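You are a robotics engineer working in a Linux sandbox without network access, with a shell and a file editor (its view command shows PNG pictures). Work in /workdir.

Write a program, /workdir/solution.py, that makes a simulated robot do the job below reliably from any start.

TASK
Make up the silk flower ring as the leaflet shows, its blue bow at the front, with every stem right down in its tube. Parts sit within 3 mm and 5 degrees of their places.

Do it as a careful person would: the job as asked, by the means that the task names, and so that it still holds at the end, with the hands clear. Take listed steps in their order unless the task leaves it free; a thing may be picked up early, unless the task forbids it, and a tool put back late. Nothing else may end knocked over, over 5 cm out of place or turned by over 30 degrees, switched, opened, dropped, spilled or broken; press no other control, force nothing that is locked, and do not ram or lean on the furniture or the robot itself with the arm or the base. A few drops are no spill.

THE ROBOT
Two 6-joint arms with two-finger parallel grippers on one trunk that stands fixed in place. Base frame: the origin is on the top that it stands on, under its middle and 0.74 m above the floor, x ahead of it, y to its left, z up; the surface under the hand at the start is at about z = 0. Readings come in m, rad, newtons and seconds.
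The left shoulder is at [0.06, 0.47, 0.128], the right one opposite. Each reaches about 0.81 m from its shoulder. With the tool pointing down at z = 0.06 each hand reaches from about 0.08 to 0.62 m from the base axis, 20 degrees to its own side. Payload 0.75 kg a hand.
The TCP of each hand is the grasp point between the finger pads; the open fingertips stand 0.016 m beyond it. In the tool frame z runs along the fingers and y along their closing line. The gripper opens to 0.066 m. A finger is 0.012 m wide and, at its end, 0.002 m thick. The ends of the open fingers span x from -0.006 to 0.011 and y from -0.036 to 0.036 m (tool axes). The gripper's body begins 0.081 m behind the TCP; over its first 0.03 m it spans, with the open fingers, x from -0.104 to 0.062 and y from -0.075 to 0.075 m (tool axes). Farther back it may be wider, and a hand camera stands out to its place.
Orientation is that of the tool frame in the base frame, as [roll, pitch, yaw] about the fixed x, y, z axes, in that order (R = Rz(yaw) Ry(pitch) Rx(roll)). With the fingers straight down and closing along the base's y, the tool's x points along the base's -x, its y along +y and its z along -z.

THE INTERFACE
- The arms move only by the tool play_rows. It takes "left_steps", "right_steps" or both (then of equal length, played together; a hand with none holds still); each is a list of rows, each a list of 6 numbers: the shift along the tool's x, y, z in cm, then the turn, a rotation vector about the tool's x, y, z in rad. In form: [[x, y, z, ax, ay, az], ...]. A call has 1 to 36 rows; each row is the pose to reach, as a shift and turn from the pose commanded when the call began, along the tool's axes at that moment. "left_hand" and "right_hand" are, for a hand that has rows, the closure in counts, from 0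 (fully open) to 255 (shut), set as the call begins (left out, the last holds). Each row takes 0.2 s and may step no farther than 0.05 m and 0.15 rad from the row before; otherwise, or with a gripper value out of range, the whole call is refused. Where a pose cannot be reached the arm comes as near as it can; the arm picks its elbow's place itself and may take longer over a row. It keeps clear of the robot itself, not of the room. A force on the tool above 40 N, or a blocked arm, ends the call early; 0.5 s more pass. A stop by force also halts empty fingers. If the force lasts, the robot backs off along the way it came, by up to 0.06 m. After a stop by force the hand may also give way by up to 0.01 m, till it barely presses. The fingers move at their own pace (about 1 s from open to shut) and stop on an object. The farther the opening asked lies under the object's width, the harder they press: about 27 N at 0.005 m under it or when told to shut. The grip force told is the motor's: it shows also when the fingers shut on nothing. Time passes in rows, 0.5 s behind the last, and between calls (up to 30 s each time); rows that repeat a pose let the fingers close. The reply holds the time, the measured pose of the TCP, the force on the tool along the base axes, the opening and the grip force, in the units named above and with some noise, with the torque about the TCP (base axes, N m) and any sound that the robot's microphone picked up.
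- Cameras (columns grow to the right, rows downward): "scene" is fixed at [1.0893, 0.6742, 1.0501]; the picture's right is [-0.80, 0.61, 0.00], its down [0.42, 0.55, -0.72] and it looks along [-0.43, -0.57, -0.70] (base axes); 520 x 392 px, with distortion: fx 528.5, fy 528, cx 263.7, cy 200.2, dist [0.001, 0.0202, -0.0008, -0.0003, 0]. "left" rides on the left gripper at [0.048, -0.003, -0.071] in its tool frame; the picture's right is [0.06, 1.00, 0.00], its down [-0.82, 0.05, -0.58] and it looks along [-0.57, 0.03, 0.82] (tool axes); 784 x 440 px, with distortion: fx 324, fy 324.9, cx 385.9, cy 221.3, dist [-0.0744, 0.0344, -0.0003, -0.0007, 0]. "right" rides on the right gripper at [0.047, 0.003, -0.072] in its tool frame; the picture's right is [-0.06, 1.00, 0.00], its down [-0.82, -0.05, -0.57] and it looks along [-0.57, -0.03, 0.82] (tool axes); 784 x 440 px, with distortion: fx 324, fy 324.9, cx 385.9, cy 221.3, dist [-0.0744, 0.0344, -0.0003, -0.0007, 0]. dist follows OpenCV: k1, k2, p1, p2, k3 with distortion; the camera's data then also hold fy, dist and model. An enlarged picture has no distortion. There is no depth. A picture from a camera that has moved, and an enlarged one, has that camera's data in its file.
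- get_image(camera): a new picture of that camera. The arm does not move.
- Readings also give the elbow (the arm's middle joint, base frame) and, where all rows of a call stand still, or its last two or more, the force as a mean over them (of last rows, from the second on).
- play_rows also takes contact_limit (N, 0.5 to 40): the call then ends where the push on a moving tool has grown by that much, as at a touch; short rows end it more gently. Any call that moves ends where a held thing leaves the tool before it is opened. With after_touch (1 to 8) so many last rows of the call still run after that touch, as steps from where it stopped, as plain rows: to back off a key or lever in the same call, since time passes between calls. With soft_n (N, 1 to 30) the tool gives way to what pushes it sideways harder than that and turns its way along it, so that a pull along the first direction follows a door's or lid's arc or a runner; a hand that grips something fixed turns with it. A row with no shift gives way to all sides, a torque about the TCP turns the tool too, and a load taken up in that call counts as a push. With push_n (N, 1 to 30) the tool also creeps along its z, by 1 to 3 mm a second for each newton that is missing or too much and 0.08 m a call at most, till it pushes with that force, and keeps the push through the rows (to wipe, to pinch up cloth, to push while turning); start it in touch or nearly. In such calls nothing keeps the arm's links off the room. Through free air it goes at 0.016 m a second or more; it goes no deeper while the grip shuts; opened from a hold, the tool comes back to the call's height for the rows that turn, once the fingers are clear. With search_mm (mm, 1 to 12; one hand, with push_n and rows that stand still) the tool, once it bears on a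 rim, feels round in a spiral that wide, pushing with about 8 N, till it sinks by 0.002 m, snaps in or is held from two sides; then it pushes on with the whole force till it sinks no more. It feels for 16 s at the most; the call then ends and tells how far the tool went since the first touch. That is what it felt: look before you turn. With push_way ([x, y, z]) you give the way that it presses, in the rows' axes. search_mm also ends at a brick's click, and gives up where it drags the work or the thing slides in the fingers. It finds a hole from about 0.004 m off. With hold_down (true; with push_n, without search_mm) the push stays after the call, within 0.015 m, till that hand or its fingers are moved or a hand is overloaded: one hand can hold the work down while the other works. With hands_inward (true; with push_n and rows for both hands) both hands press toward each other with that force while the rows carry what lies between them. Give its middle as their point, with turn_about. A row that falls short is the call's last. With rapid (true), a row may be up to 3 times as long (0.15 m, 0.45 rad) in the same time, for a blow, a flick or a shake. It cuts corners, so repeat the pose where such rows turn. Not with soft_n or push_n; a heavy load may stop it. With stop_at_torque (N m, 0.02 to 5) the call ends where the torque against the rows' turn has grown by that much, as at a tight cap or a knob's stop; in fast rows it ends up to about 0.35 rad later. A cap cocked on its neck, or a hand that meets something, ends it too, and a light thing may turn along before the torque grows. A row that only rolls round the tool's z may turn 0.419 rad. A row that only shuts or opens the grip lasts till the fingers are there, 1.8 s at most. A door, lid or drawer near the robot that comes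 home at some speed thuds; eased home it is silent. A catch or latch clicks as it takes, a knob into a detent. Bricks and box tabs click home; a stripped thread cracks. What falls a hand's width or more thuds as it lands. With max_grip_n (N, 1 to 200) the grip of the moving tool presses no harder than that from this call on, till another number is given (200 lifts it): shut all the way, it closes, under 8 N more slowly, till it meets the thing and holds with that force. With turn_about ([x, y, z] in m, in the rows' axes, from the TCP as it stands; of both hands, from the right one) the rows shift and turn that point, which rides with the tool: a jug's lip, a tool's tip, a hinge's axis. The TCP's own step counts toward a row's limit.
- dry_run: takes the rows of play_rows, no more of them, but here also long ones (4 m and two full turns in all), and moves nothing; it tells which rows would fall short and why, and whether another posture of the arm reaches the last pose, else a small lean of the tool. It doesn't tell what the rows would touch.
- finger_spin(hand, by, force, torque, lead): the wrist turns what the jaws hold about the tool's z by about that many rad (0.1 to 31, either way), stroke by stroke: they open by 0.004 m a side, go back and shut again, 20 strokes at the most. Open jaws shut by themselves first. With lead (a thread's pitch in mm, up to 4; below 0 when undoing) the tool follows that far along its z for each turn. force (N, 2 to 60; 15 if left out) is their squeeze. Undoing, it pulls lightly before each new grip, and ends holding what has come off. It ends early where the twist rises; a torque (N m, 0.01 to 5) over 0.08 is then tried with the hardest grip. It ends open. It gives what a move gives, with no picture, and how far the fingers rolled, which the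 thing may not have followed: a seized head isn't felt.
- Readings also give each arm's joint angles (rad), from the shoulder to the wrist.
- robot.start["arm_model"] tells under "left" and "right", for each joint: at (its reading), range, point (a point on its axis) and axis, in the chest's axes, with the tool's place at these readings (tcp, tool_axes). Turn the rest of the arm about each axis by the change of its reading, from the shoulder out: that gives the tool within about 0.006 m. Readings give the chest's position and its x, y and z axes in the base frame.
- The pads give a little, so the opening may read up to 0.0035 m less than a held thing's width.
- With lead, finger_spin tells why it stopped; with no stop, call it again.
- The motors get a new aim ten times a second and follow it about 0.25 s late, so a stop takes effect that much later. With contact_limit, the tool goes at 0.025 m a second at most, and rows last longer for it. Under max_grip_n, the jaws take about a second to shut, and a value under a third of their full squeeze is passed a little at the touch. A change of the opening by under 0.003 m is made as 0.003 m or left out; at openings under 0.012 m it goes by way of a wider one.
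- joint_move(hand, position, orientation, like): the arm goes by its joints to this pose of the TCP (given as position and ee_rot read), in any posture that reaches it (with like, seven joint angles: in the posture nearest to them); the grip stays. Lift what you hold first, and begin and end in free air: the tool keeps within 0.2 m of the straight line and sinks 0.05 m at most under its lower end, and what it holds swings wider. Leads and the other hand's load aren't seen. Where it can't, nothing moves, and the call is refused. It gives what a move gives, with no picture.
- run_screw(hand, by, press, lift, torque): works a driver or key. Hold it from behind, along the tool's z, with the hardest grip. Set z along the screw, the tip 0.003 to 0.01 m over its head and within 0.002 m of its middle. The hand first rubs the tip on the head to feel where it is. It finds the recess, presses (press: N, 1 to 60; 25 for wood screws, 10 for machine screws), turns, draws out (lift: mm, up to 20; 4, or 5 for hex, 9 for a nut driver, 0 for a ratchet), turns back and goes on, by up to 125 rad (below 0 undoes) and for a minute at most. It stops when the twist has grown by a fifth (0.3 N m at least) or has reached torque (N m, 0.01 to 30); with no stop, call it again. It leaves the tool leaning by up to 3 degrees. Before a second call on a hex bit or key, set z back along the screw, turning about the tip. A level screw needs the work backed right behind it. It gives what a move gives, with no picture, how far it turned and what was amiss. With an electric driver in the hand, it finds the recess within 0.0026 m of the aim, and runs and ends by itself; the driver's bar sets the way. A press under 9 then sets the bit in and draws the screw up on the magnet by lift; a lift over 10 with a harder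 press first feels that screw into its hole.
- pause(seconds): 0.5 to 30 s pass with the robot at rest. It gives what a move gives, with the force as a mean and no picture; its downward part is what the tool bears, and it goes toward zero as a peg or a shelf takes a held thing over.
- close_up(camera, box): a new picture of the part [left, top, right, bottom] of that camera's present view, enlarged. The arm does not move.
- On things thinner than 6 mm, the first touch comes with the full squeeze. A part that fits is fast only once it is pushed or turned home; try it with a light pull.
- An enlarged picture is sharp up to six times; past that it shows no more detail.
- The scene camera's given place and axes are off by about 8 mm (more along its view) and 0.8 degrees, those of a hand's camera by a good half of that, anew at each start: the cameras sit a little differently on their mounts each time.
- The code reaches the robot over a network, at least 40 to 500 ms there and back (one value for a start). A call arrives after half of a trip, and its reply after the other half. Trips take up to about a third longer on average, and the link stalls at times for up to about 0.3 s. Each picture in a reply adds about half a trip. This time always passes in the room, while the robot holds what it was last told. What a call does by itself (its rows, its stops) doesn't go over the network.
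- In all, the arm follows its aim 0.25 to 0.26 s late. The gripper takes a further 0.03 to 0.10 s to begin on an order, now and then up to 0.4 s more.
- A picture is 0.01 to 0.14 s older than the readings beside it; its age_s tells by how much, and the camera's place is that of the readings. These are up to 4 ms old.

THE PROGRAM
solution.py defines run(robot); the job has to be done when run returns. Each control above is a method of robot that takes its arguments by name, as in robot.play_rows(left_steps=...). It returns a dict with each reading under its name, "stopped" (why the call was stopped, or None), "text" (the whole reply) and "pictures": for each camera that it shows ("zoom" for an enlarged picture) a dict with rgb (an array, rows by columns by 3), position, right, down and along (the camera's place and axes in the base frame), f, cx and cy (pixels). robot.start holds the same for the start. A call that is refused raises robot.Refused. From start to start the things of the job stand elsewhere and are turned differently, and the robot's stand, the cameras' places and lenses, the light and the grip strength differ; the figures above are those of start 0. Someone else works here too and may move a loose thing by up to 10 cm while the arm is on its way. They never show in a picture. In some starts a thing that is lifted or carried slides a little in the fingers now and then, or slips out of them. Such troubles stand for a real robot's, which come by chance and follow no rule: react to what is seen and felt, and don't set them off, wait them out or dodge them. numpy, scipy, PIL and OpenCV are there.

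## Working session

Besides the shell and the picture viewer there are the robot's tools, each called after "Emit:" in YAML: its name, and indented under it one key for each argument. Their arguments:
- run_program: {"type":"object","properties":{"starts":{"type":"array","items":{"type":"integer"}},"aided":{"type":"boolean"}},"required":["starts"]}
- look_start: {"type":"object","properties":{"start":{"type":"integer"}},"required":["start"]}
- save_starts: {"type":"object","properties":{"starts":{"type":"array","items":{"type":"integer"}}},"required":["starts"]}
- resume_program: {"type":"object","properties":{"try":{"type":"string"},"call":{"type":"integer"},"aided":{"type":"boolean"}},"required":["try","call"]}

Start 0 reads:
t: 0.0
left_position: [0.3454, 0.0714, 0.2438]
left_ee_rot: [3.128, -0.011, 3.136]
left_ft_force: [-0.1, 1.0, -1.0]
left_wrist_torque: [-0.06, -0.02, -0.01]
left_gripper_width: 0.066
left_gripper_force: 0.0
left_joint angles: [0.949, 0.55, 0.0, 0.714, 0.0, 1.895, 0.944]
left_elbow: [0.1809, 0.3009, 0.353]
right_position: [0.3543, -0.2203, 0.2178]
right_ee_rot: [-3.131, -0.01, -3.138]
right_ft_force: [-0.7, 0.9, 0.0]
right_wrist_torque: [-0.01, 0.02, -0.01]
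right_gripper_width: 0.066
right_gripper_force: 0.1
right_joint angles: [0.705, 0.101, 0.0, 1.48, 0.0, 1.576, 0.7]
right_elbow: [0.1281, -0.4121, 0.421]
chest position: [0.0001, -0.0, 0.1279]
chest axes: [[1.0, -0.0004, 0.0], [0.0004, 1.0, 0.0], [0.0, 0.0, 1.0]]
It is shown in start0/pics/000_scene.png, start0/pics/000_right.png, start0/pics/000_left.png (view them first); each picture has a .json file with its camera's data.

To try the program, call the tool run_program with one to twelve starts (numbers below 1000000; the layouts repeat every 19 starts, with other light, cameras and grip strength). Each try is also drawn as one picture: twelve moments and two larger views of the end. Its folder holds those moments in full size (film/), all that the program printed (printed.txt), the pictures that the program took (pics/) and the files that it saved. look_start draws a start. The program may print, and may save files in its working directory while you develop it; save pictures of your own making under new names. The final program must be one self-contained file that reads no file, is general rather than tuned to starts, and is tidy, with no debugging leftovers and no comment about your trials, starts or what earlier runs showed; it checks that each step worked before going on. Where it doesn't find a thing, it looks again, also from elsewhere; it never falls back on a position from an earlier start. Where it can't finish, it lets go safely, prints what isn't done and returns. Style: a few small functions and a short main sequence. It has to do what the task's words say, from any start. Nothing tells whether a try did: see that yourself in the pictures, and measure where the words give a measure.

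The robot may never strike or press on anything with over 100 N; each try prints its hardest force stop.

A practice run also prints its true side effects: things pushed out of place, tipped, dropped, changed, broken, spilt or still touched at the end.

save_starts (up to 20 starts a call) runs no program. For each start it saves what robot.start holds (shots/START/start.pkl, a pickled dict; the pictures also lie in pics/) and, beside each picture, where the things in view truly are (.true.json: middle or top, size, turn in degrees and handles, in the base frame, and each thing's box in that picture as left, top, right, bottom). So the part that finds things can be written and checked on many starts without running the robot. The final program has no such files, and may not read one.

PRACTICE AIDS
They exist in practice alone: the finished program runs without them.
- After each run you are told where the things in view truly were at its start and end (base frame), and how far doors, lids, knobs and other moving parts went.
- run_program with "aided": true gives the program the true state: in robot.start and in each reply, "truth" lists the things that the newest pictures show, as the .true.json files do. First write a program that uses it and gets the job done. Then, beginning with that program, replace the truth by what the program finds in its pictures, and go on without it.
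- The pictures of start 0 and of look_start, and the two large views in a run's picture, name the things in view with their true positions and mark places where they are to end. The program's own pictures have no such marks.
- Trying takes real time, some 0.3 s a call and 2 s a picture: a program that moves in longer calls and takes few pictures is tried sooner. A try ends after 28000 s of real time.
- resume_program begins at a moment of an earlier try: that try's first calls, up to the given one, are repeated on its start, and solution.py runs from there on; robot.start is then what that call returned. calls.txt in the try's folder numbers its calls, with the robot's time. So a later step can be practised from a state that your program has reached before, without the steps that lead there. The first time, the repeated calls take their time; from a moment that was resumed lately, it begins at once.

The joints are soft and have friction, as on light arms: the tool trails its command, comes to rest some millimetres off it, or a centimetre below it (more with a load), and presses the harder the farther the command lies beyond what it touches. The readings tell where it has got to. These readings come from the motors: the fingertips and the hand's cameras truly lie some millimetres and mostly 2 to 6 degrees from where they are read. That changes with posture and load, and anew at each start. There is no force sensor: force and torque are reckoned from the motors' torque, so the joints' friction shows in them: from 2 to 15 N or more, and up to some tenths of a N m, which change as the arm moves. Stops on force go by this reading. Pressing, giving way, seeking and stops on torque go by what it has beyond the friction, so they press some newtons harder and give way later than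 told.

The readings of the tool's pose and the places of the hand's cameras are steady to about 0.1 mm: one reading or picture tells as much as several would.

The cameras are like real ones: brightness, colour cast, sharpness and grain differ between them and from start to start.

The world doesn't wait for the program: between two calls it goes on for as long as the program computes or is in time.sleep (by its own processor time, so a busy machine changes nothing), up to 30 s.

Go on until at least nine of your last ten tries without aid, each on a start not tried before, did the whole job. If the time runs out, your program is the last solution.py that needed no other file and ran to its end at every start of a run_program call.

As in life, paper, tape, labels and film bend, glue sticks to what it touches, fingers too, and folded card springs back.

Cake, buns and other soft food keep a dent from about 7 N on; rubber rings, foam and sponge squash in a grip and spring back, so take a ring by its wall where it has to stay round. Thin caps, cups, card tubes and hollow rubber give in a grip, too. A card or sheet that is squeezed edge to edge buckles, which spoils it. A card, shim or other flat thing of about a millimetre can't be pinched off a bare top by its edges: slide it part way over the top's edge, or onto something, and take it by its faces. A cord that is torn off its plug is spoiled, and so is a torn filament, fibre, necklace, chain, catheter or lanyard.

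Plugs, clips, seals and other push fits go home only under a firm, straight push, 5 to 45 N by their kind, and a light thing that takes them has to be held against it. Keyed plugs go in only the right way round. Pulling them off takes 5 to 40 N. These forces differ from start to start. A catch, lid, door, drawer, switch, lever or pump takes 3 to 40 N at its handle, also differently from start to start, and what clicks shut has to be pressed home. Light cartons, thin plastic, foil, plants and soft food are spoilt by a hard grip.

```bash
cd /workdir; ls -laR . | head -50; cat start0/pics/*.json; nproc; free -g; python3 -c "import cv2, scipy, numpy; print(cv2.__version__, scipy.__version__, numpy.__version__)"
```

```text
.:
total 16
drwxr-xr-x  4 agent agent 4096 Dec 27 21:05 .
drwxr-xr-x 22 root  root  4096 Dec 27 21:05 ..
drwxr-xr-x  2 agent agent 4096 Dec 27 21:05 pics
drwxr-xr-x  3 agent agent 4096 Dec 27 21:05 start0

./pics:
total 8
drwxr-xr-x 2 agent agent 4096 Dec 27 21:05 .
drwxr-xr-x 4 agent agent 4096 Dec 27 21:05 ..

./start0:
total 12
drwxr-xr-x 3 agent agent 4096 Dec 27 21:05 .
drwxr-xr-x 4 agent agent 4096 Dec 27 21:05 ..
drwxr-xr-x 2 agent agent 4096 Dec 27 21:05 pics

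./start0/pics:
total 1220
drwxr-xr-x 2 agent agent   4096 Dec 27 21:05 .
drwxr-xr-x 3 agent agent   4096 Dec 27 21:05 ..
-rw-r--r-- 1 agent agent    278 Jan  1  1970 000_left.json
-rw-r--r-- 1 agent agent 415529 Jan  1  1970 000_left.png
-rw-r--r-- 1 agent agent    279 Jan  1  1970 000_right.json
-rw-r--r-- 1 agent agent 461056 Jan  1  1970 000_right.png
-rw-r--r-- 1 agent agent    276 Jan  1  1970 000_scene.json
-rw-r--r-- 1 agent agent 347370 Jan  1  1970 000_scene.png
{"position": [0.2991, 0.0681, 0.3163], "right": [-0.0552, 0.9983, 0.0157], "down": [0.8222, 0.0366, 0.5681], "along": [0.5666, 0.0442, -0.8228], "f": 324.0, "cx": 385.9, "cy": 221.3, "fy": 324.9, "dist": [-0.0744, 0.0344, -0.0003, -0.0007, 0], "model": "radial", "age_s": 0.034}{"position": [0.307, -0.2169, 0.2893], "right": [0.056, 0.9984, -0.0094], "down": [0.8227, -0.0408, 0.5672], "along": [0.5658, -0.0396, -0.8236], "f": 324.0, "cx": 385.9, "cy": 221.3, "fy": 324.9, "dist": [-0.0744, 0.0344, -0.0003, -0.0007, 0], "model": "radial", "age_s": 0.042}{"position": [1.0893, 0.6742, 1.0501], "right": [-0.7958, 0.6055, 0.0], "down": [0.4216, 0.5541, -0.7178], "along": [-0.4346, -0.5712, -0.6963], "f": 528.5, "cx": 263.7, "cy": 200.2, "fy": 528.0, "dist": [0.001, 0.0202, -0.0008, -0.0003, 0], "model": "radial", "age_s": 0.031}2
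               total        used        free      shared  buff/cache   available
Mem:               3           0           3           0           0           3
Swap:              0           0           0
4.12.0 1.16.1 2.3.5
```

View /workdir/start0/pics/000_scene.png

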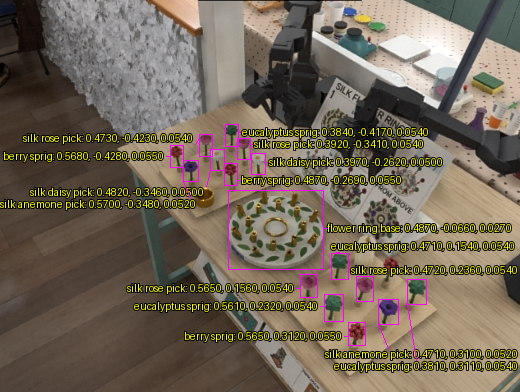

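View /workdir/start0/pics/000_right.png

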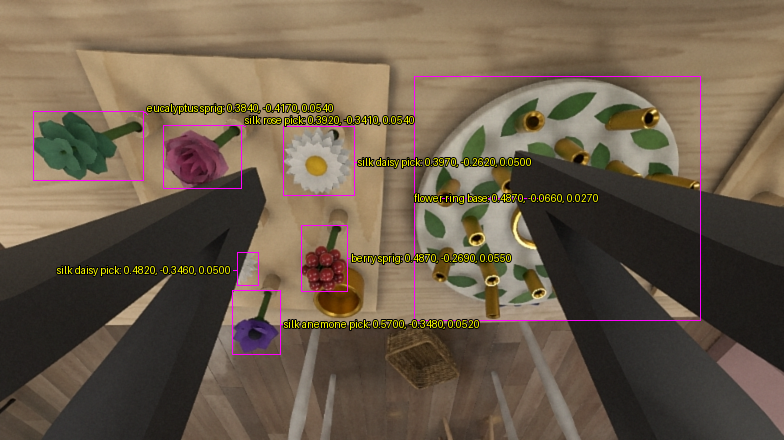

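View /workdir/start0/pics/000_left.png

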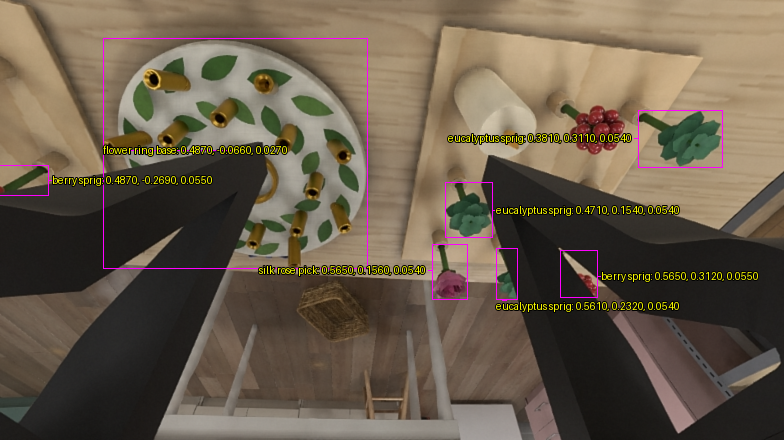

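Emit:
save_starts:
  starts: [0,1,2,3,4,5,6,7,8,9,10,11,12,13,14,15,16,17,18]

```text
shots/0: start.pkl, pics/000_scene.true.json, pics/000_right.true.json, pics/000_left.true.json
shots/1: start.pkl, pics/000_scene.true.json, pics/000_right.true.json, pics/000_left.true.json
shots/2: start.pkl, pics/000_scene.true.json, pics/000_right.true.json, pics/000_left.true.json
shots/3: start.pkl, pics/000_scene.true.json, pics/000_right.true.json, pics/000_left.true.json
shots/4: start.pkl, pics/000_scene.true.json, pics/000_right.true.json, pics/000_left.true.json
shots/5: start.pkl, pics/000_scene.true.json, pics/000_right.true.json, pics/000_left.true.json
shots/6: start.pkl, pics/000_scene.true.json, pics/000_right.true.json, pics/000_left.true.json
shots/7: start.pkl, pics/000_scene.true.json, pics/000_right.true.json, pics/000_left.true.json
shots/8: start.pkl, pics/000_scene.true.json, pics/000_right.true.json, pics/000_left.true.json
shots/9: start.pkl, pics/000_scene.true.json, pics/000_right.true.json, pics/000_left.true.json
shots/10: start.pkl, pics/000_scene.true.json, pics/000_right.true.json, pics/000_left.true.json
shots/11: start.pkl, pics/000_scene.true.json, pics/000_right.true.json, pics/000_left.true.json
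shots/12: start.pkl, pics/000_scene.true.json, pics/000_right.true.json, pics/000_left.true.json
shots/13: start.pkl, pics/000_scene.true.json, pics/000_right.true.json, pics/000_left.true.json
shots/14: start.pkl, pics/000_scene.true.json, pics/000_right.true.json, pics/000_left.true.json
shots/15: start.pkl, pics/000_scene.true.json, pics/000_right.true.json, pics/000_left.true.json
shots/16: start.pkl, pics/000_scene.true.json, pics/000_right.true.json, pics/000_left.true.json
shots/17: start.pkl, pics/000_scene.true.json, pics/000_right.true.json, pics/000_left.true.json
shots/18: start.pkl, pics/000_scene.true.json, pics/000_right.true.json, pics/000_left.true.json
```

Emit:
look_start:
  start: 1

```text
t: 0.0
left_position: [0.3279, 0.13, 0.2613]
left_ee_rot: [3.13, -0.01, 3.136]
left_ft_force: [-0.2, -0.4, -0.3]
left_wrist_torque: [0.04, -0.02, -0.01]
left_gripper_width: 0.0659
left_gripper_force: 0.0
left_joint angles: [0.902, 0.288, 0.0, 1.072, 0.002, 1.798, 0.897]
left_elbow: [0.148, 0.358, 0.3991]
right_position: [0.2973, -0.1913, 0.2819]
right_ee_rot: [-3.133, -0.009, -3.138]
right_ft_force: [0.3, -0.3, -0.1]
right_wrist_torque: [-0.02, 0.0, 0.0]
right_gripper_width: 0.0659
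right_gripper_force: 0.1
right_joint angles: [0.866, 0.049, 0.0, 1.332, 0.002, 1.775, 0.862]
right_elbow: [0.108, -0.414, 0.425]
chest position: [-0.0, 0.0, 0.1279]
chest axes: [[1.0, -0.0004, 0.0], [0.0004, 1.0, 0.0], [0.0, 0.0, 1.0]]
pictures: runs/002_start1/pics/000_scene.png, runs/002_start1/pics/000_right.png, runs/002_start1/pics/000_left.png
```

```bash
cd /workdir; cat shots/0/pics/000_scene.true.json | python3 -m json.tool | head -150; python3 -c "
import pickle
d=pickle.load(open('shots/0/start.pkl','rb'))
for k,v in d.items():
    if k!='pictures': print(k, repr(v)[:3000])
print({k:{a:(b if a!='rgb' else b.shape) for a,b in v.items()} for k,v in d['pictures'].items()})
"
```

```text
{
    "time_s": 0.0,
    "things": [
        {
            "name": "flower ring base",
            "centre": [
                0.487,
                -0.066,
                0.027
            ],
            "size": [
                0.25,
                0.255,
                0.054
            ],
            "yaw": 92.0,
            "tilt": 0,
            "foot_top_z": [
                0.0,
                0.054
            ],
            "box": [
                228,
                190,
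                323,
                269
            ]
        },
        {
            "name": "silk daisy pick",
            "centre": [
                0.482,
                -0.346,
                0.05
            ],
            "size": [
                0.044,
                0.044,
                0.082
            ],
            "yaw": 86.0,
            "tilt": 3,
            "foot_top_z": [
                0.008,
                0.092
            ],
            "box": [
                210,
                149,
                224,
                170
            ]
        },
        {
            "name": "silk rose pick",
            "centre": [
                0.565,
                0.156,
                0.054
            ],
            "size": [
                0.038,
                0.038,
                0.09
            ],
            "yaw": 90.0,
            "tilt": 3,
            "foot_top_z": [
                0.008,
                0.101
            ],
            "box": [
                300,
                274,
                317,
                297
            ]
        },
        {
            "name": "silk anemone pick",
            "centre": [
                0.471,
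                0.31,
                0.052
            ],
            "size": [
                0.042,
                0.042,
                0.085
            ],
            "yaw": 90.0,
            "tilt": 3,
            "foot_top_z": [
                0.008,
                0.095
            ],
            "box": [
                378,
                299,
                398,
                324
            ]
        },
        {
            "name": "silk rose pick",
            "centre": [
                0.473,
                -0.423,
                0.054
            ],
            "size": [
                0.038,
                0.038,
                0.09
            ],
            "yaw": 86.0,
            "tilt": 3,
            "foot_top_z": [
                0.008,
                0.101
            ],
            "box": [
                199,
                134,
                212,
                156
            ]
        },
        {
            "name": "silk daisy pick",
            "centre": [
                0.397,
                -0.262,
                0.05
            ],
            "size": [
                0.044,
                0.044,
                0.082
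            ],
            "yaw": 86.0,
            "tilt": 3,
            "foot_top_z": [
                0.008,
                0.092
            ],
            "box": [
                251,
                153,
                265,
stopped None
text 't: 0.0\nleft_position: [0.3454, 0.0714, 0.2438]\nleft_ee_rot: [3.128, -0.011, 3.136]\nleft_ft_force: [-0.1, 1.0, -1.0]\nleft_wrist_torque: [-0.06, -0.02, -0.01]\nleft_gripper_width: 0.066\nleft_gripper_force: 0.0\nleft_joint angles: [0.949, 0.55, 0.0, 0.714, 0.0, 1.895, 0.944]\nleft_elbow: [0.1809, 0.3009, 0.353]\nright_position: [0.3543, -0.2203, 0.2178]\nright_ee_rot: [-3.131, -0.01, -3.138]\nright_ft_force: [-0.7, 0.9, 0.0]\nright_wrist_torque: [-0.01, 0.02, -0.01]\nright_gripper_width: 0.066\nright_gripper_force: 0.1\nright_joint angles: [0.705, 0.101, 0.0, 1.48, 0.0, 1.576, 0.7]\nright_elbow: [0.1281, -0.4121, 0.421]\nchest position: [0.0001, -0.0, 0.1279]\nchest axes: [[1.0, -0.0004, 0.0], [0.0004, 1.0, 0.0], [0.0, 0.0, 1.0]]'
t 0.0
left_position [0.3454, 0.0714, 0.2438]
left_ee_rot [3.128, -0.011, 3.136]
left_ft_force [-0.1, 1.0, -1.0]
left_wrist_torque [-0.06, -0.02, -0.01]
left_gripper_width 0.066
left_gripper_force 0.0
left_joint angles [0.949, 0.55, 0.0, 0.714, 0.0, 1.895, 0.944]
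left_elbow [0.1809, 0.3009, 0.353]
right_position [0.3543, -0.2203, 0.2178]
right_ee_rot [-3.131, -0.01, -3.138]
right_ft_force [-0.7, 0.9, 0.0]
right_wrist_torque [-0.01, 0.02, -0.01]
right_gripper_width 0.066
right_gripper_force 0.1
right_joint angles [0.705, 0.101, 0.0, 1.48, 0.0, 1.576, 0.7]
right_elbow [0.1281, -0.4121, 0.421]
chest position [0.0001, -0.0, 0.1279]
chest axes [[1.0, -0.0004, 0.0], [0.0004, 1.0, 0.0], [0.0, 0.0, 1.0]]
arm_model {'left': {'at': [0.94876, 0.54978, 0.0, 0.71367, 0.00035, 1.8956, 0.94335], 'range': [[-3.05433, 3.05433], [-1.81514, 1.22173], [0.0, 0.0], [0.03491, 3.10669], [-3.05433, 3.05433], [-1.8326, 2.19911], [-3.05433, 3.05433]], 'point': [[0.06, 0.47, -0.048], [0.06, 0.47, 0.0], [0.06, 0.47, 0.0], [0.1809, 0.3013, 0.2247], [0.292, 0.1464, 0.2852], [0.3475, 0.069, 0.3155], [0.3464, 0.0704, 0.2107]], 'axis': [[0.0, 0.0, -1.0], [0.8127, 0.5827, 0.0], [0.0, 0.0, 0.0], [0.8127, 0.5827, 0.0], [-0.5554, 0.7746, -0.3026], [0.8128, 0.5826, -0.0004], [0.0105, -0.014, 0.9998]], 'slides': [False, False, False, False, False, False, False], 'tcp': [0.3455, 0.0717, 0.1158], 'tool_axes': [[-0.9999, 0.0046, 0.0098], [0.0048, 0.9999, 0.0139], [-0.0097, 0.014, -0.9999]]}, 'right': {'at': [0.70441, 0.10036, 0.0, 1.48056, -0.00035, 1.57586, 0.69988], 'range': [[-3.05433, 3.05433], [-1.81514, 1.22173], [0.0, 0.0], [0.03491, 3.10669], [-3.05433, 3.05433], [-1.8326, 2.19911], [-3.05433, 3.05433]], 'point': [[0.06, -0.47, -0.048], [0.06, -0.47, 0.0], [0.06, -0.47, 0.0], [0.1281, -0.4122, 0.2926], [0.2805, -0.2827, 0.2905], [0.3567, -0.2179, 0.2895], [0.3555, -0.219, 0.1848]], 'axis': [[0.0, 0.0, 1.0], [-0.6475, 0.762, 0.0], [0.0, 0.0, 0.0], [-0.6475, 0.762, 0.0], [0.762, 0.6475, -0.0102], [-0.6475, 0.762, -0.0003], [-0.0115, -0.0101, -0.9999]], 'slides': [False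, False, False, False, False, False, False], 'tcp': [0.3544, -0.2199, 0.0898], 'tool_axes': [[-0.9999, -0.0037, 0.0107], [-0.0038, 0.9999, -0.0101], [-0.0107, -0.0101, -0.9999]]}}
{'scene': {'position': array([1.0893, 0.6742, 1.0501]), 'right': array([-0.7958,  0.6055,  0.    ]), 'down': array([ 0.4216,  0.5541, -0.7178]), 'along': array([-0.4346, -0.5712, -0.6963]), 'f': 528.5, 'cx': 263.7, 'cy': 200.2, 'fy': 528.0, 'dist': array([ 0.001 ,  0.0202, -0.0008, -0.0003,  0.    ]), 'model': 'radial', 'age_s': 0.031, 'rgb': (392, 520, 3)}, 'right': {'position': array([ 0.307 , -0.2169,  0.2893]), 'right': array([ 0.056 ,  0.9984, -0.0094]), 'down': array([ 0.8227, -0.0408,  0.5672]), 'along': array([ 0.5658, -0.0396, -0.8236]), 'f': 324.0, 'cx': 385.9, 'cy': 221.3, 'fy': 324.9, 'dist': array([-0.0744,  0.0344, -0.0003, -0.0007,  0.    ]), 'model': 'radial', 'age_s': 0.042, 'rgb': (440, 784, 3)}, 'left': {'position': array([0.2991, 0.0681, 0.3163]), 'right': array([-0.0552,  0.9983,  0.0157]), 'down': array([0.8222, 0.0366, 0.5681]), 'along': array([ 0.5666,  0.0442, -0.8228]), 'f': 324.0, 'cx': 385.9, 'cy': 221.3, 'fy': 324.9, 'dist': array([-0.0744,  0.0344, -0.0003, -0.0007,  0.    ]), 'model': 'radial', 'age_s': 0.034, 'rgb': (440, 784, 3)}}
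```

```bash
cd /workdir; mkdir -p v; python3 -c "
from PIL import Image
im=Image.open('shots/0/pics/000_scene.png'); im.resize((1560,1176),Image.LANCZOS).save('v/a.png')
ims=[Image.open(f'shots/{i}/pics/000_scene.png') for i in range(1,10)]
W=Image.new('RGB',(1560,1176))
for i,im in enumerate(ims): W.paste(im,((i%3)*520,(i//3)*392))
W.save('v/b.png')
ims=[Image.open(f'shots/{i}/pics/000_scene.png') for i in range(10,19)]
W=Image.new('RGB',(1560,1176))
for i,im in enumerate(ims): W.paste(im,((i%3)*520,(i//3)*392))
W.save('v/c.png')
"
```

```text
(no output)
```

View /workdir/v/a.png

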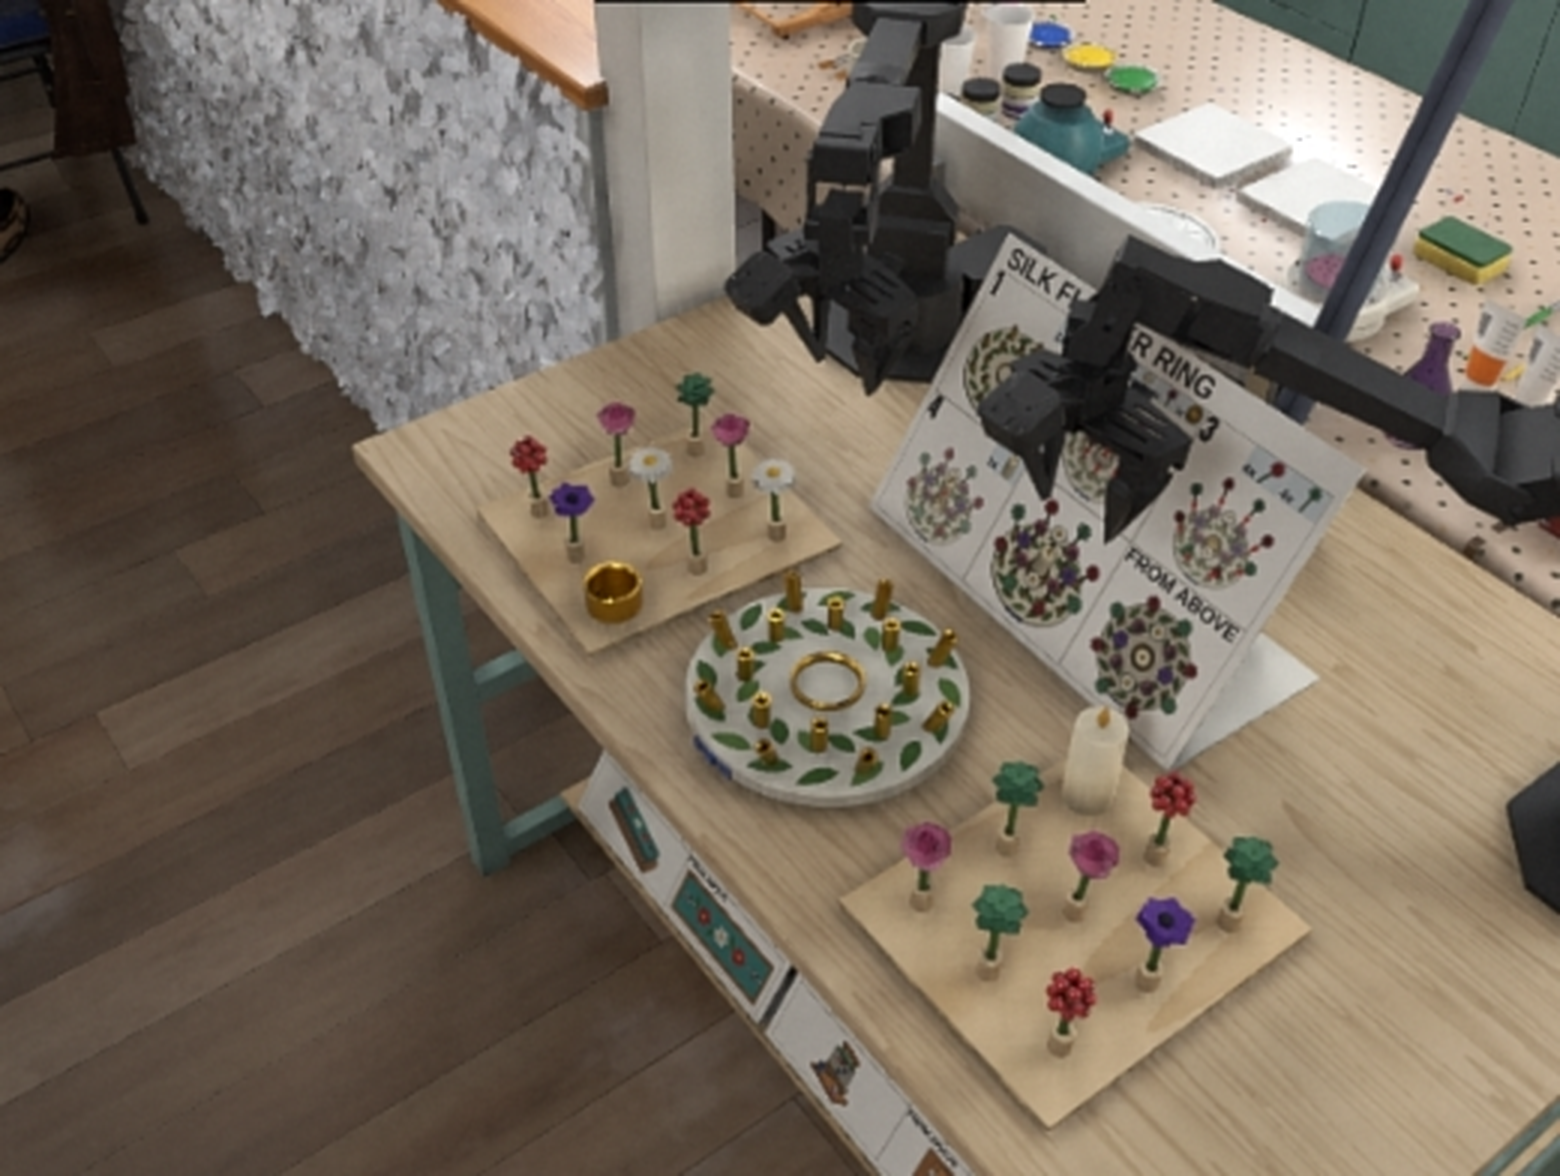

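View /workdir/v/b.png

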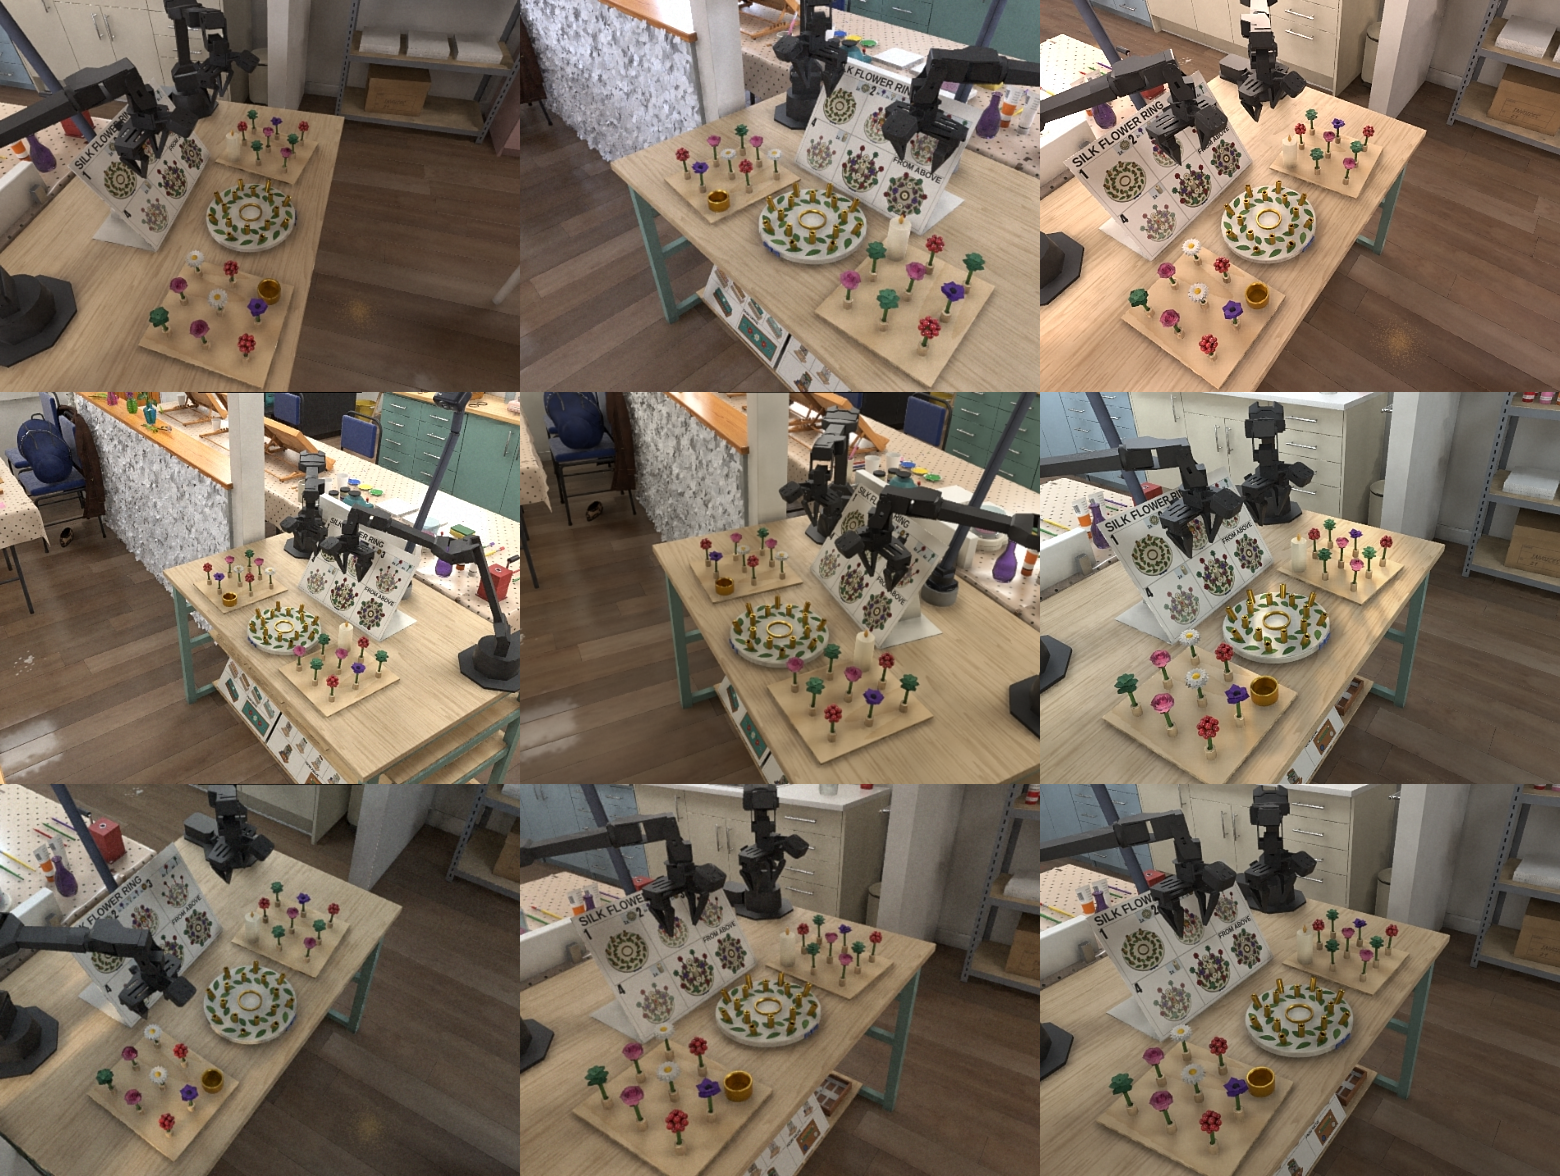

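View /workdir/v/c.png

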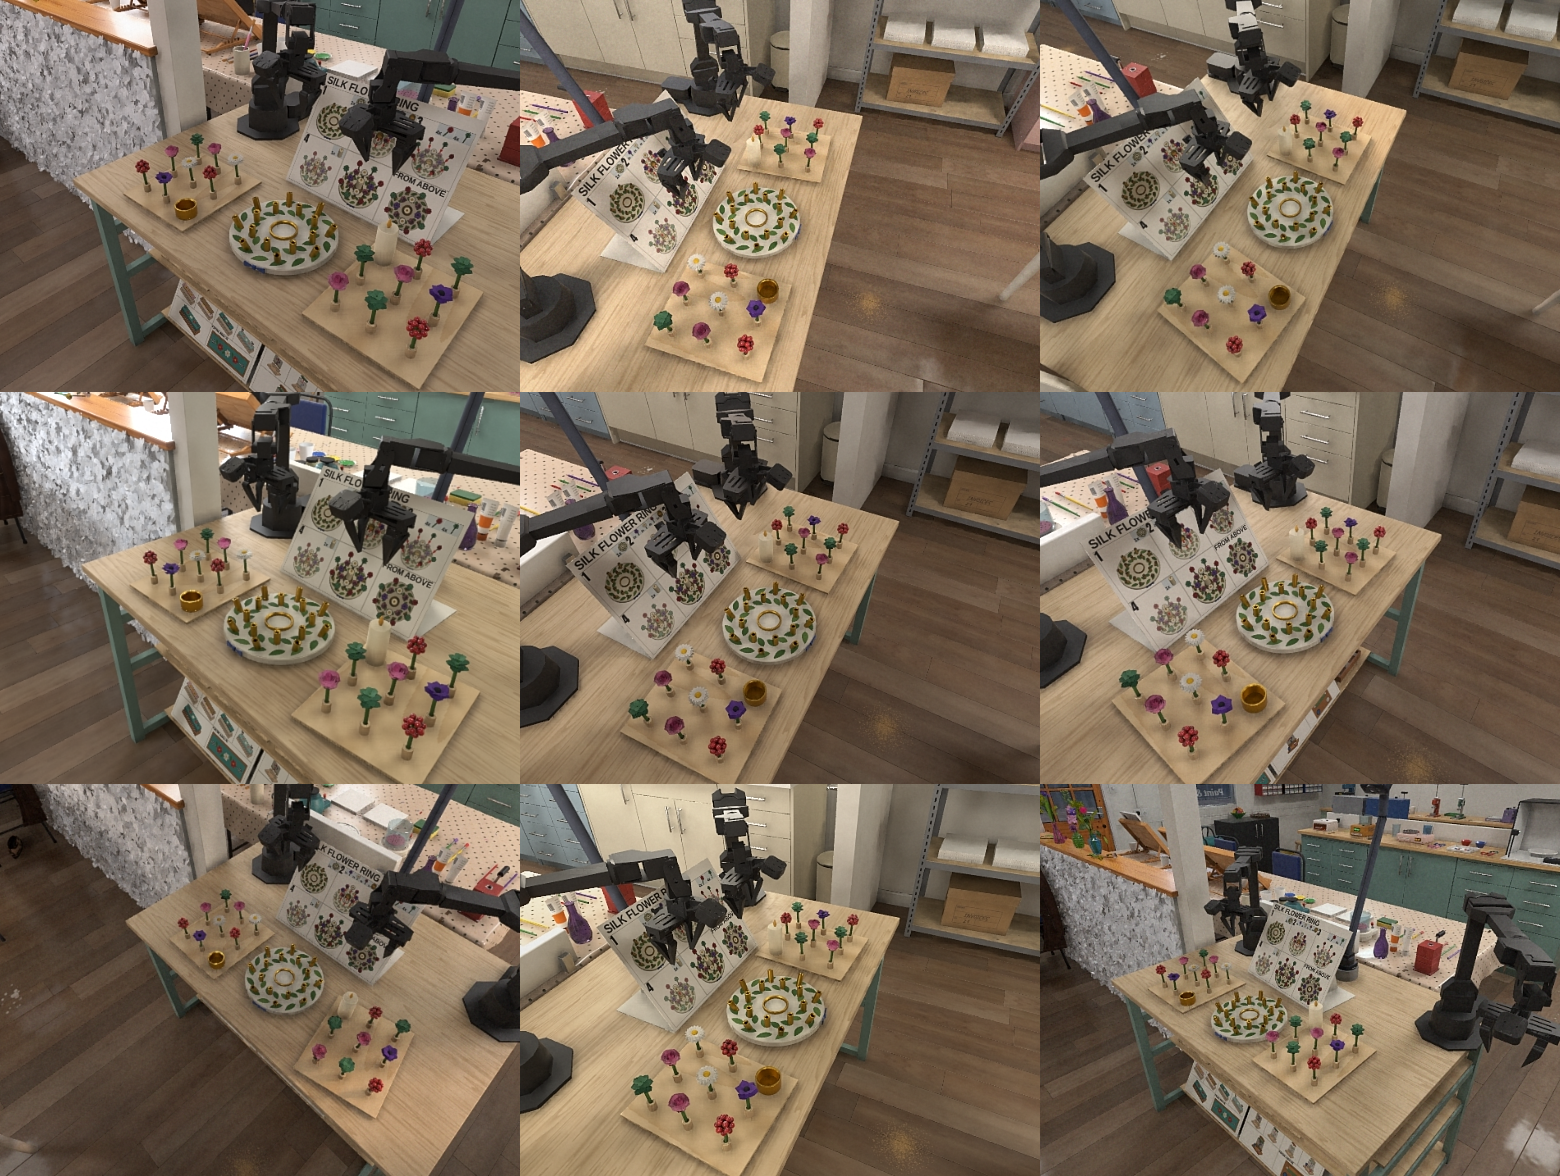

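```bash
cd /workdir; python3 -c "
import json,pickle
for s in range(19):
    T={}
    for c in ['scene','left','right']:
        for t in json.load(open(f'shots/{s}/pics/000_{c}.true.json'))['things']:
            T[(t['name'],tuple(t['centre']))]=t
    d=pickle.load(open(f'shots/{s}/start.pkl','rb'))
    print('START',s, d['left_position'],d['left_ee_rot'],d['right_position'],d['right_ee_rot'], d['pictures']['scene']['position'], d['pictures']['scene']['f'], d['chest position'])
    for k in sorted(T):
        t=T[k]
        if s<2 or 'pick' not in t['name'] and 'sprig' not in t['name']: print('   ',{a:b for a,b in t.items() if a!='box'})
"
```

```text
START 0 [0.3454, 0.0714, 0.2438] [3.128, -0.011, 3.136] [0.3543, -0.2203, 0.2178] [-3.131, -0.01, -3.138] [1.0893 0.6742 1.0501] 528.5 [0.0001, -0.0, 0.1279]
    {'name': 'berry sprig', 'centre': [0.487, -0.269, 0.055], 'size': [0.035, 0.035, 0.092], 'yaw': 86.0, 'tilt': 3, 'foot_top_z': [0.008, 0.102]}
    {'name': 'berry sprig', 'centre': [0.565, 0.312, 0.055], 'size': [0.035, 0.035, 0.092], 'yaw': 90.0, 'tilt': 3, 'foot_top_z': [0.008, 0.102]}
    {'name': 'berry sprig', 'centre': [0.568, -0.428, 0.055], 'size': [0.035, 0.035, 0.092], 'yaw': 86.0, 'tilt': 3, 'foot_top_z': [0.008, 0.102]}
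    {'name': 'eucalyptus sprig', 'centre': [0.381, 0.311, 0.054], 'size': [0.04, 0.04, 0.089], 'yaw': 90.0, 'tilt': 3, 'foot_top_z': [0.008, 0.099]}
    {'name': 'eucalyptus sprig', 'centre': [0.384, -0.417, 0.054], 'size': [0.04, 0.04, 0.089], 'yaw': 86.0, 'tilt': 3, 'foot_top_z': [0.008, 0.099]}
    {'name': 'eucalyptus sprig', 'centre': [0.471, 0.154, 0.054], 'size': [0.04, 0.04, 0.089], 'yaw': 90.0, 'tilt': 3, 'foot_top_z': [0.008, 0.099]}
    {'name': 'eucalyptus sprig', 'centre': [0.561, 0.232, 0.054], 'size': [0.04, 0.04, 0.089], 'yaw': 90.0, 'tilt': 3, 'foot_top_z': [0.008, 0.099]}
    {'name': 'flower ring base', 'centre': [0.487, -0.066, 0.027], 'size': [0.25, 0.255, 0.054], 'yaw': 92.0, 'tilt': 0, 'foot_top_z': [0.0, 0.054]}
    {'name': 'silk anemone pick', 'centre': [0.471, 0.31, 0.052], 'size': [0.042, 0.042, 0.085], 'yaw': 90.0, 'tilt': 3, 'foot_top_z': [0.008, 0.095]}
    {'name': 'silk anemone pick', 'centre': [0.57, -0.348, 0.052], 'size': [0.042, 0.042, 0.085], 'yaw': 86.0, 'tilt': 3, 'foot_top_z': [0.008, 0.095]}
    {'name': 'silk daisy pick', 'centre': [0.397, -0.262, 0.05], 'size': [0.044, 0.044, 0.082], 'yaw': 86.0, 'tilt': 3, 'foot_top_z': [0.008, 0.092]}
    {'name': 'silk daisy pick', 'centre': [0.482, -0.346, 0.05], 'size': [0.044, 0.044, 0.082], 'yaw': 86.0, 'tilt': 3, 'foot_top_z': [0.008, 0.092]}
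    {'name': 'silk rose pick', 'centre': [0.392, -0.341, 0.054], 'size': [0.038, 0.038, 0.09], 'yaw': 86.0, 'tilt': 3, 'foot_top_z': [0.008, 0.101]}
    {'name': 'silk rose pick', 'centre': [0.472, 0.236, 0.054], 'size': [0.038, 0.038, 0.09], 'yaw': 90.0, 'tilt': 3, 'foot_top_z': [0.008, 0.101]}
    {'name': 'silk rose pick', 'centre': [0.473, -0.423, 0.054], 'size': [0.038, 0.038, 0.09], 'yaw': 86.0, 'tilt': 3, 'foot_top_z': [0.008, 0.101]}
    {'name': 'silk rose pick', 'centre': [0.565, 0.156, 0.054], 'size': [0.038, 0.038, 0.09], 'yaw': 90.0, 'tilt': 3, 'foot_top_z': [0.008, 0.101]}
START 1 [0.3279, 0.13, 0.2613] [3.13, -0.01, 3.136] [0.2973, -0.1913, 0.2819] [-3.133, -0.009, -3.138] [ 0.6967 -0.714   0.7754] 366.6 [-0.0, 0.0, 0.1279]
    {'name': 'berry sprig', 'centre': [0.489, -0.278, 0.055], 'size': [0.035, 0.035, 0.092], 'yaw': 87.0, 'tilt': 3, 'foot_top_z': [0.008, 0.102]}
    {'name': 'berry sprig', 'centre': [0.541, 0.316, 0.055], 'size': [0.035, 0.035, 0.092], 'yaw': 81.0, 'tilt': 3, 'foot_top_z': [0.008, 0.102]}
    {'name': 'berry sprig', 'centre': [0.572, -0.436, 0.055], 'size': [0.035, 0.035, 0.092], 'yaw': 87.0, 'tilt': 3, 'foot_top_z': [0.008, 0.102]}
    {'name': 'eucalyptus sprig', 'centre': [0.359, 0.344, 0.054], 'size': [0.04, 0.04, 0.089], 'yaw': 81.0, 'tilt': 3, 'foot_top_z': [0.008, 0.099]}
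    {'name': 'eucalyptus sprig', 'centre': [0.388, -0.428, 0.054], 'size': [0.04, 0.04, 0.089], 'yaw': 87.0, 'tilt': 3, 'foot_top_z': [0.008, 0.099]}
    {'name': 'eucalyptus sprig', 'centre': [0.423, 0.175, 0.054], 'size': [0.04, 0.04, 0.089], 'yaw': 81.0, 'tilt': 3, 'foot_top_z': [0.008, 0.099]}
    {'name': 'eucalyptus sprig', 'centre': [0.524, 0.238, 0.054], 'size': [0.04, 0.04, 0.089], 'yaw': 81.0, 'tilt': 3, 'foot_top_z': [0.008, 0.099]}
    {'name': 'flower ring base', 'centre': [0.467, -0.048, 0.027], 'size': [0.25, 0.255, 0.054], 'yaw': 100.0, 'tilt': 0, 'foot_top_z': [0.0, 0.054]}
    {'name': 'silk anemone pick', 'centre': [0.448, 0.329, 0.052], 'size': [0.042, 0.042, 0.085], 'yaw': 81.0, 'tilt': 3, 'foot_top_z': [0.008, 0.095]}
    {'name': 'silk anemone pick', 'centre': [0.573, -0.357, 0.052], 'size': [0.042, 0.042, 0.085], 'yaw': 87.0, 'tilt': 3, 'foot_top_z': [0.008, 0.095]}
    {'name': 'silk daisy pick', 'centre': [0.399, -0.273, 0.05], 'size': [0.044, 0.044, 0.082], 'yaw': 87.0, 'tilt': 3, 'foot_top_z': [0.008, 0.092]}
    {'name': 'silk daisy pick', 'centre': [0.485, -0.356, 0.05], 'size': [0.044, 0.044, 0.082], 'yaw': 87.0, 'tilt': 3, 'foot_top_z': [0.008, 0.092]}
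    {'name': 'silk rose pick', 'centre': [0.395, -0.351, 0.054], 'size': [0.038, 0.038, 0.09], 'yaw': 87.0, 'tilt': 3, 'foot_top_z': [0.008, 0.101]}
    {'name': 'silk rose pick', 'centre': [0.437, 0.255, 0.054], 'size': [0.038, 0.038, 0.09], 'yaw': 81.0, 'tilt': 3, 'foot_top_z': [0.008, 0.101]}
    {'name': 'silk rose pick', 'centre': [0.478, -0.433, 0.054], 'size': [0.038, 0.038, 0.09], 'yaw': 87.0, 'tilt': 3, 'foot_top_z': [0.008, 0.101]}
    {'name': 'silk rose pick', 'centre': [0.516, 0.162, 0.054], 'size': [0.038, 0.038, 0.09], 'yaw': 81.0, 'tilt': 3, 'foot_top_z': [0.008, 0.101]}
START 2 [0.3322, 0.117, 0.217] [3.128, -0.009, 3.136] [0.2976, -0.1899, 0.2648] [-3.131, -0.009, -3.138] [1.012  0.5069 0.7096] 454.9 [-0.0, -0.0002, 0.1281]
    {'name': 'flower ring base', 'centre': [0.441, -0.057, 0.027], 'size': [0.25, 0.255, 0.054], 'yaw': 90.0, 'tilt': 0, 'foot_top_z': [0.0, 0.054]}
START 3 [0.3346, 0.1104, 0.2171] [3.129, -0.009, 3.136] [0.3227, -0.1409, 0.2636] [-3.131, -0.01, -3.138] [ 0.8666 -0.5556  0.8536] 395.9 [-0.0002, 0.0001, 0.1279]
    {'name': 'flower ring base', 'centre': [0.454, -0.055, 0.027], 'size': [0.25, 0.255, 0.054], 'yaw': 88.0, 'tilt': 0, 'foot_top_z': [0.0, 0.054]}
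START 4 [0.338, 0.0997, 0.2529] [3.128, -0.01, 3.135] [0.3185, -0.1517, 0.2174] [-3.129, -0.009, -3.14] [1.3264 1.1186 1.0874] 528.5 [0.0001, -0.0, 0.1279]
    {'name': 'flower ring base', 'centre': [0.494, -0.038, 0.027], 'size': [0.25, 0.255, 0.054], 'yaw': 89.0, 'tilt': 0, 'foot_top_z': [0.0, 0.054]}
START 5 [0.328, 0.1288, 0.2169] [3.129, -0.01, 3.136] [0.3173, -0.1549, 0.2178] [-3.131, -0.009, -3.138] [0.9712 0.9354 0.8307] 528.5 [0.0, -0.0, 0.1279]
    {'name': 'flower ring base', 'centre': [0.499, -0.024, 0.027], 'size': [0.25, 0.255, 0.054], 'yaw': 90.0, 'tilt': 0, 'foot_top_z': [0.0, 0.054]}
START 6 [0.3472, 0.0634, 0.2167] [3.128, -0.009, 3.136] [0.3203, -0.1474, 0.2174] [-3.13, -0.008, -3.138] [ 0.9179 -0.7219  0.6487] 443.1 [-0.0, 0.0001, 0.128]
    {'name': 'flower ring base', 'centre': [0.449, -0.068, 0.027], 'size': [0.25, 0.255, 0.054], 'yaw': 93.0, 'tilt': 0, 'foot_top_z': [0.0, 0.054]}
START 7 [0.3257, 0.1357, 0.2716] [3.131, -0.008, 3.137] [0.4051, -0.275, 0.218] [-3.133, -0.014, -3.134] [ 0.9784 -0.7002  1.1815] 528.5 [0.0001, 0.0, 0.1281]
    {'name': 'flower ring base', 'centre': [0.49, -0.035, 0.027], 'size': [0.25, 0.255, 0.054], 'yaw': 94.0, 'tilt': 0, 'foot_top_z': [0.0, 0.054]}
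START 8 [0.3341, 0.1124, 0.2462] [3.13, -0.005, 3.136] [0.3225, -0.1435, 0.2443] [-3.129, -0.007, -3.138] [ 0.9803 -0.7148  0.6403] 444.6 [-0.0, -0.0001, 0.128]
    {'name': 'flower ring base', 'centre': [0.457, -0.033, 0.027], 'size': [0.25, 0.255, 0.054], 'yaw': 86.0, 'tilt': 0, 'foot_top_z': [0.0, 0.054]}
START 9 [0.3439, 0.0751, 0.2162] [3.129, -0.011, 3.133] [0.313, -0.1619, 0.2519] [-3.131, -0.01, -3.136] [ 0.9459 -0.7299  0.6667] 449.3 [0.0002, -0.0002, 0.1281]
    {'name': 'flower ring base', 'centre': [0.5, -0.05, 0.027], 'size': [0.25, 0.255, 0.054], 'yaw': 82.0, 'tilt': 0, 'foot_top_z': [0.0, 0.054]}
START 10 [0.338, 0.0984, 0.2167] [3.127, -0.01, 3.137] [0.3189, -0.1499, 0.2536] [-3.131, -0.012, -3.137] [1.0747 0.4752 0.6948] 459.5 [0.0, 0.0001, 0.128]
    {'name': 'flower ring base', 'centre': [0.457, -0.05, 0.027], 'size': [0.25, 0.255, 0.054], 'yaw': 102.0, 'tilt': 0, 'foot_top_z': [0.0, 0.054]}
START 11 [0.332, 0.1187, 0.2498] [3.129, -0.01, 3.136] [0.3159, -0.1556, 0.218] [-3.133, -0.01, -3.136] [ 0.6912 -0.6705  0.8391] 366.2 [0.0001, -0.0001, 0.128]
    {'name': 'flower ring base', 'centre': [0.447, -0.062, 0.027], 'size': [0.25, 0.255, 0.054], 'yaw': 88.0, 'tilt': 0, 'foot_top_z': [0.0, 0.054]}
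START 12 [0.3339, 0.1124, 0.2431] [3.129, -0.01, 3.135] [0.3233, -0.1407, 0.2167] [-3.128, -0.011, -3.138] [ 0.7729 -0.5794  0.8972] 365.4 [0.0002, -0.0, 0.128]
    {'name': 'flower ring base', 'centre': [0.479, -0.04, 0.027], 'size': [0.25, 0.255, 0.054], 'yaw': 84.0, 'tilt': 0, 'foot_top_z': [0.0, 0.054]}
START 13 [0.3415, 0.0867, 0.2166] [3.128, -0.009, 3.134] [0.3611, -0.2084, 0.2177] [-3.131, -0.012, -3.14] [1.0419 0.5606 0.6429] 471.0 [-0.0, -0.0001, 0.128]
    {'name': 'flower ring base', 'centre': [0.456, -0.059, 0.027], 'size': [0.25, 0.255, 0.054], 'yaw': 89.0, 'tilt': 0, 'foot_top_z': [0.0, 0.054]}
START 14 [0.3431, 0.082, 0.2492] [3.126, -0.011, 3.136] [0.3206, -0.1468, 0.2419] [-3.128, -0.009, -3.138] [ 0.8021 -0.6025  0.8426] 385.0 [-0.0, -0.0001, 0.1281]
    {'name': 'flower ring base', 'centre': [0.479, -0.056, 0.027], 'size': [0.25, 0.255, 0.054], 'yaw': 86.0, 'tilt': 0, 'foot_top_z': [0.0, 0.054]}
START 15 [0.3271, 0.1306, 0.2165] [3.129, -0.011, 3.137] [0.3139, -0.1615, 0.262] [-3.129, -0.008, -3.138] [ 0.9321 -0.6361  0.7625] 412.7 [0.0, -0.0, 0.1279]
    {'name': 'flower ring base', 'centre': [0.469, -0.041, 0.027], 'size': [0.25, 0.255, 0.054], 'yaw': 89.0, 'tilt': 0, 'foot_top_z': [0.0, 0.054]}
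START 16 [0.331, 0.1202, 0.2402] [3.13, -0.011, 3.135] [0.2897, -0.2027, 0.2967] [-3.132, -0.007, -3.138] [0.9262 0.3428 0.9267] 347.1 [0.0, -0.0001, 0.1282]
    {'name': 'flower ring base', 'centre': [0.449, -0.062, 0.027], 'size': [0.25, 0.255, 0.054], 'yaw': 97.0, 'tilt': 0, 'foot_top_z': [0.0, 0.054]}
START 17 [0.3438, 0.0751, 0.2161] [3.13, -0.01, 3.135] [0.3131, -0.1622, 0.2175] [-3.131, -0.009, -3.136] [ 0.8277 -0.7283  0.7058] 401.5 [-0.0, 0.0001, 0.128]
    {'name': 'flower ring base', 'centre': [0.481, -0.052, 0.027], 'size': [0.25, 0.255, 0.054], 'yaw': 100.0, 'tilt': 0, 'foot_top_z': [0.0, 0.054]}
START 18 [0.35, 0.6881, 0.2096] [-3.126, -0.023, -3.138] [0.3462, -0.2331, 0.2181] [-3.133, -0.01, -3.138] [1.1021 0.8068 0.7403] 384.1 [0.0001, 0.0, 0.1279]
    {'name': 'flower ring base', 'centre': [0.467, -0.037, 0.027], 'size': [0.25, 0.255, 0.054], 'yaw': 96.0, 'tilt': 0, 'foot_top_z': [0.0, 0.054]}
```

```bash
cd /workdir; cat > solution.py <<'EOF'
import numpy as np, json, pickle
from scipy.spatial.transform import Rotation as Rot
from PIL import Image

def proj(c, p):
    d = np.array(p) - c['position']
    z = d @ c['along']
    return np.array([c['cx'] + c['f'] * (d @ c['right']) / z, c['cy'] + c['f'] * (d @ c['down']) / z])

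def run(robot):
    s = robot.start
    print(json.dumps(s.get('truth'), default=str))
    r = robot.joint_move(hand='left', position=[0.33, 0.42, 0.27], orientation=[np.pi, 0, np.pi])
    print(r['text'])
    r = robot.joint_move(hand='right', position=[0.33, -0.45, 0.27], orientation=[np.pi, 0, np.pi])
    print(r['text'])
    r = robot.get_image(camera='scene')
    c = r['pictures']['scene']
    print(r.keys(), r['text'])
    P = np.array([proj(c, p) for p in [[0.33, -0.24, 0], [0.33, 0.17, 0], [0.17, -0.24, 0.24], [0.17, 0.17, 0.24]]])
    lo, hi = P.min(0), P.max(0)
    box = [int(lo[0]), int(lo[1]), int(hi[0]), int(hi[1])]
    r = robot.close_up(camera='scene', box=box)
    print(r['text'], {k: {a: (b if a != 'rgb' else b.shape) for a, b in v.items()} for k, v in r['pictures'].items()})
    w, h = (hi - lo)
    for i in range(2):
        for j in range(2):
            b = [lo[0] + i * w * 0.45, lo[1] + j * h * 0.45, lo[0] + i * w * 0.45 + w * 0.55, lo[1] + j * h * 0.45 + h * 0.55]
            robot.close_up(camera='scene', box=[int(x) for x in b])
EOF
```

```text
(no output)
```

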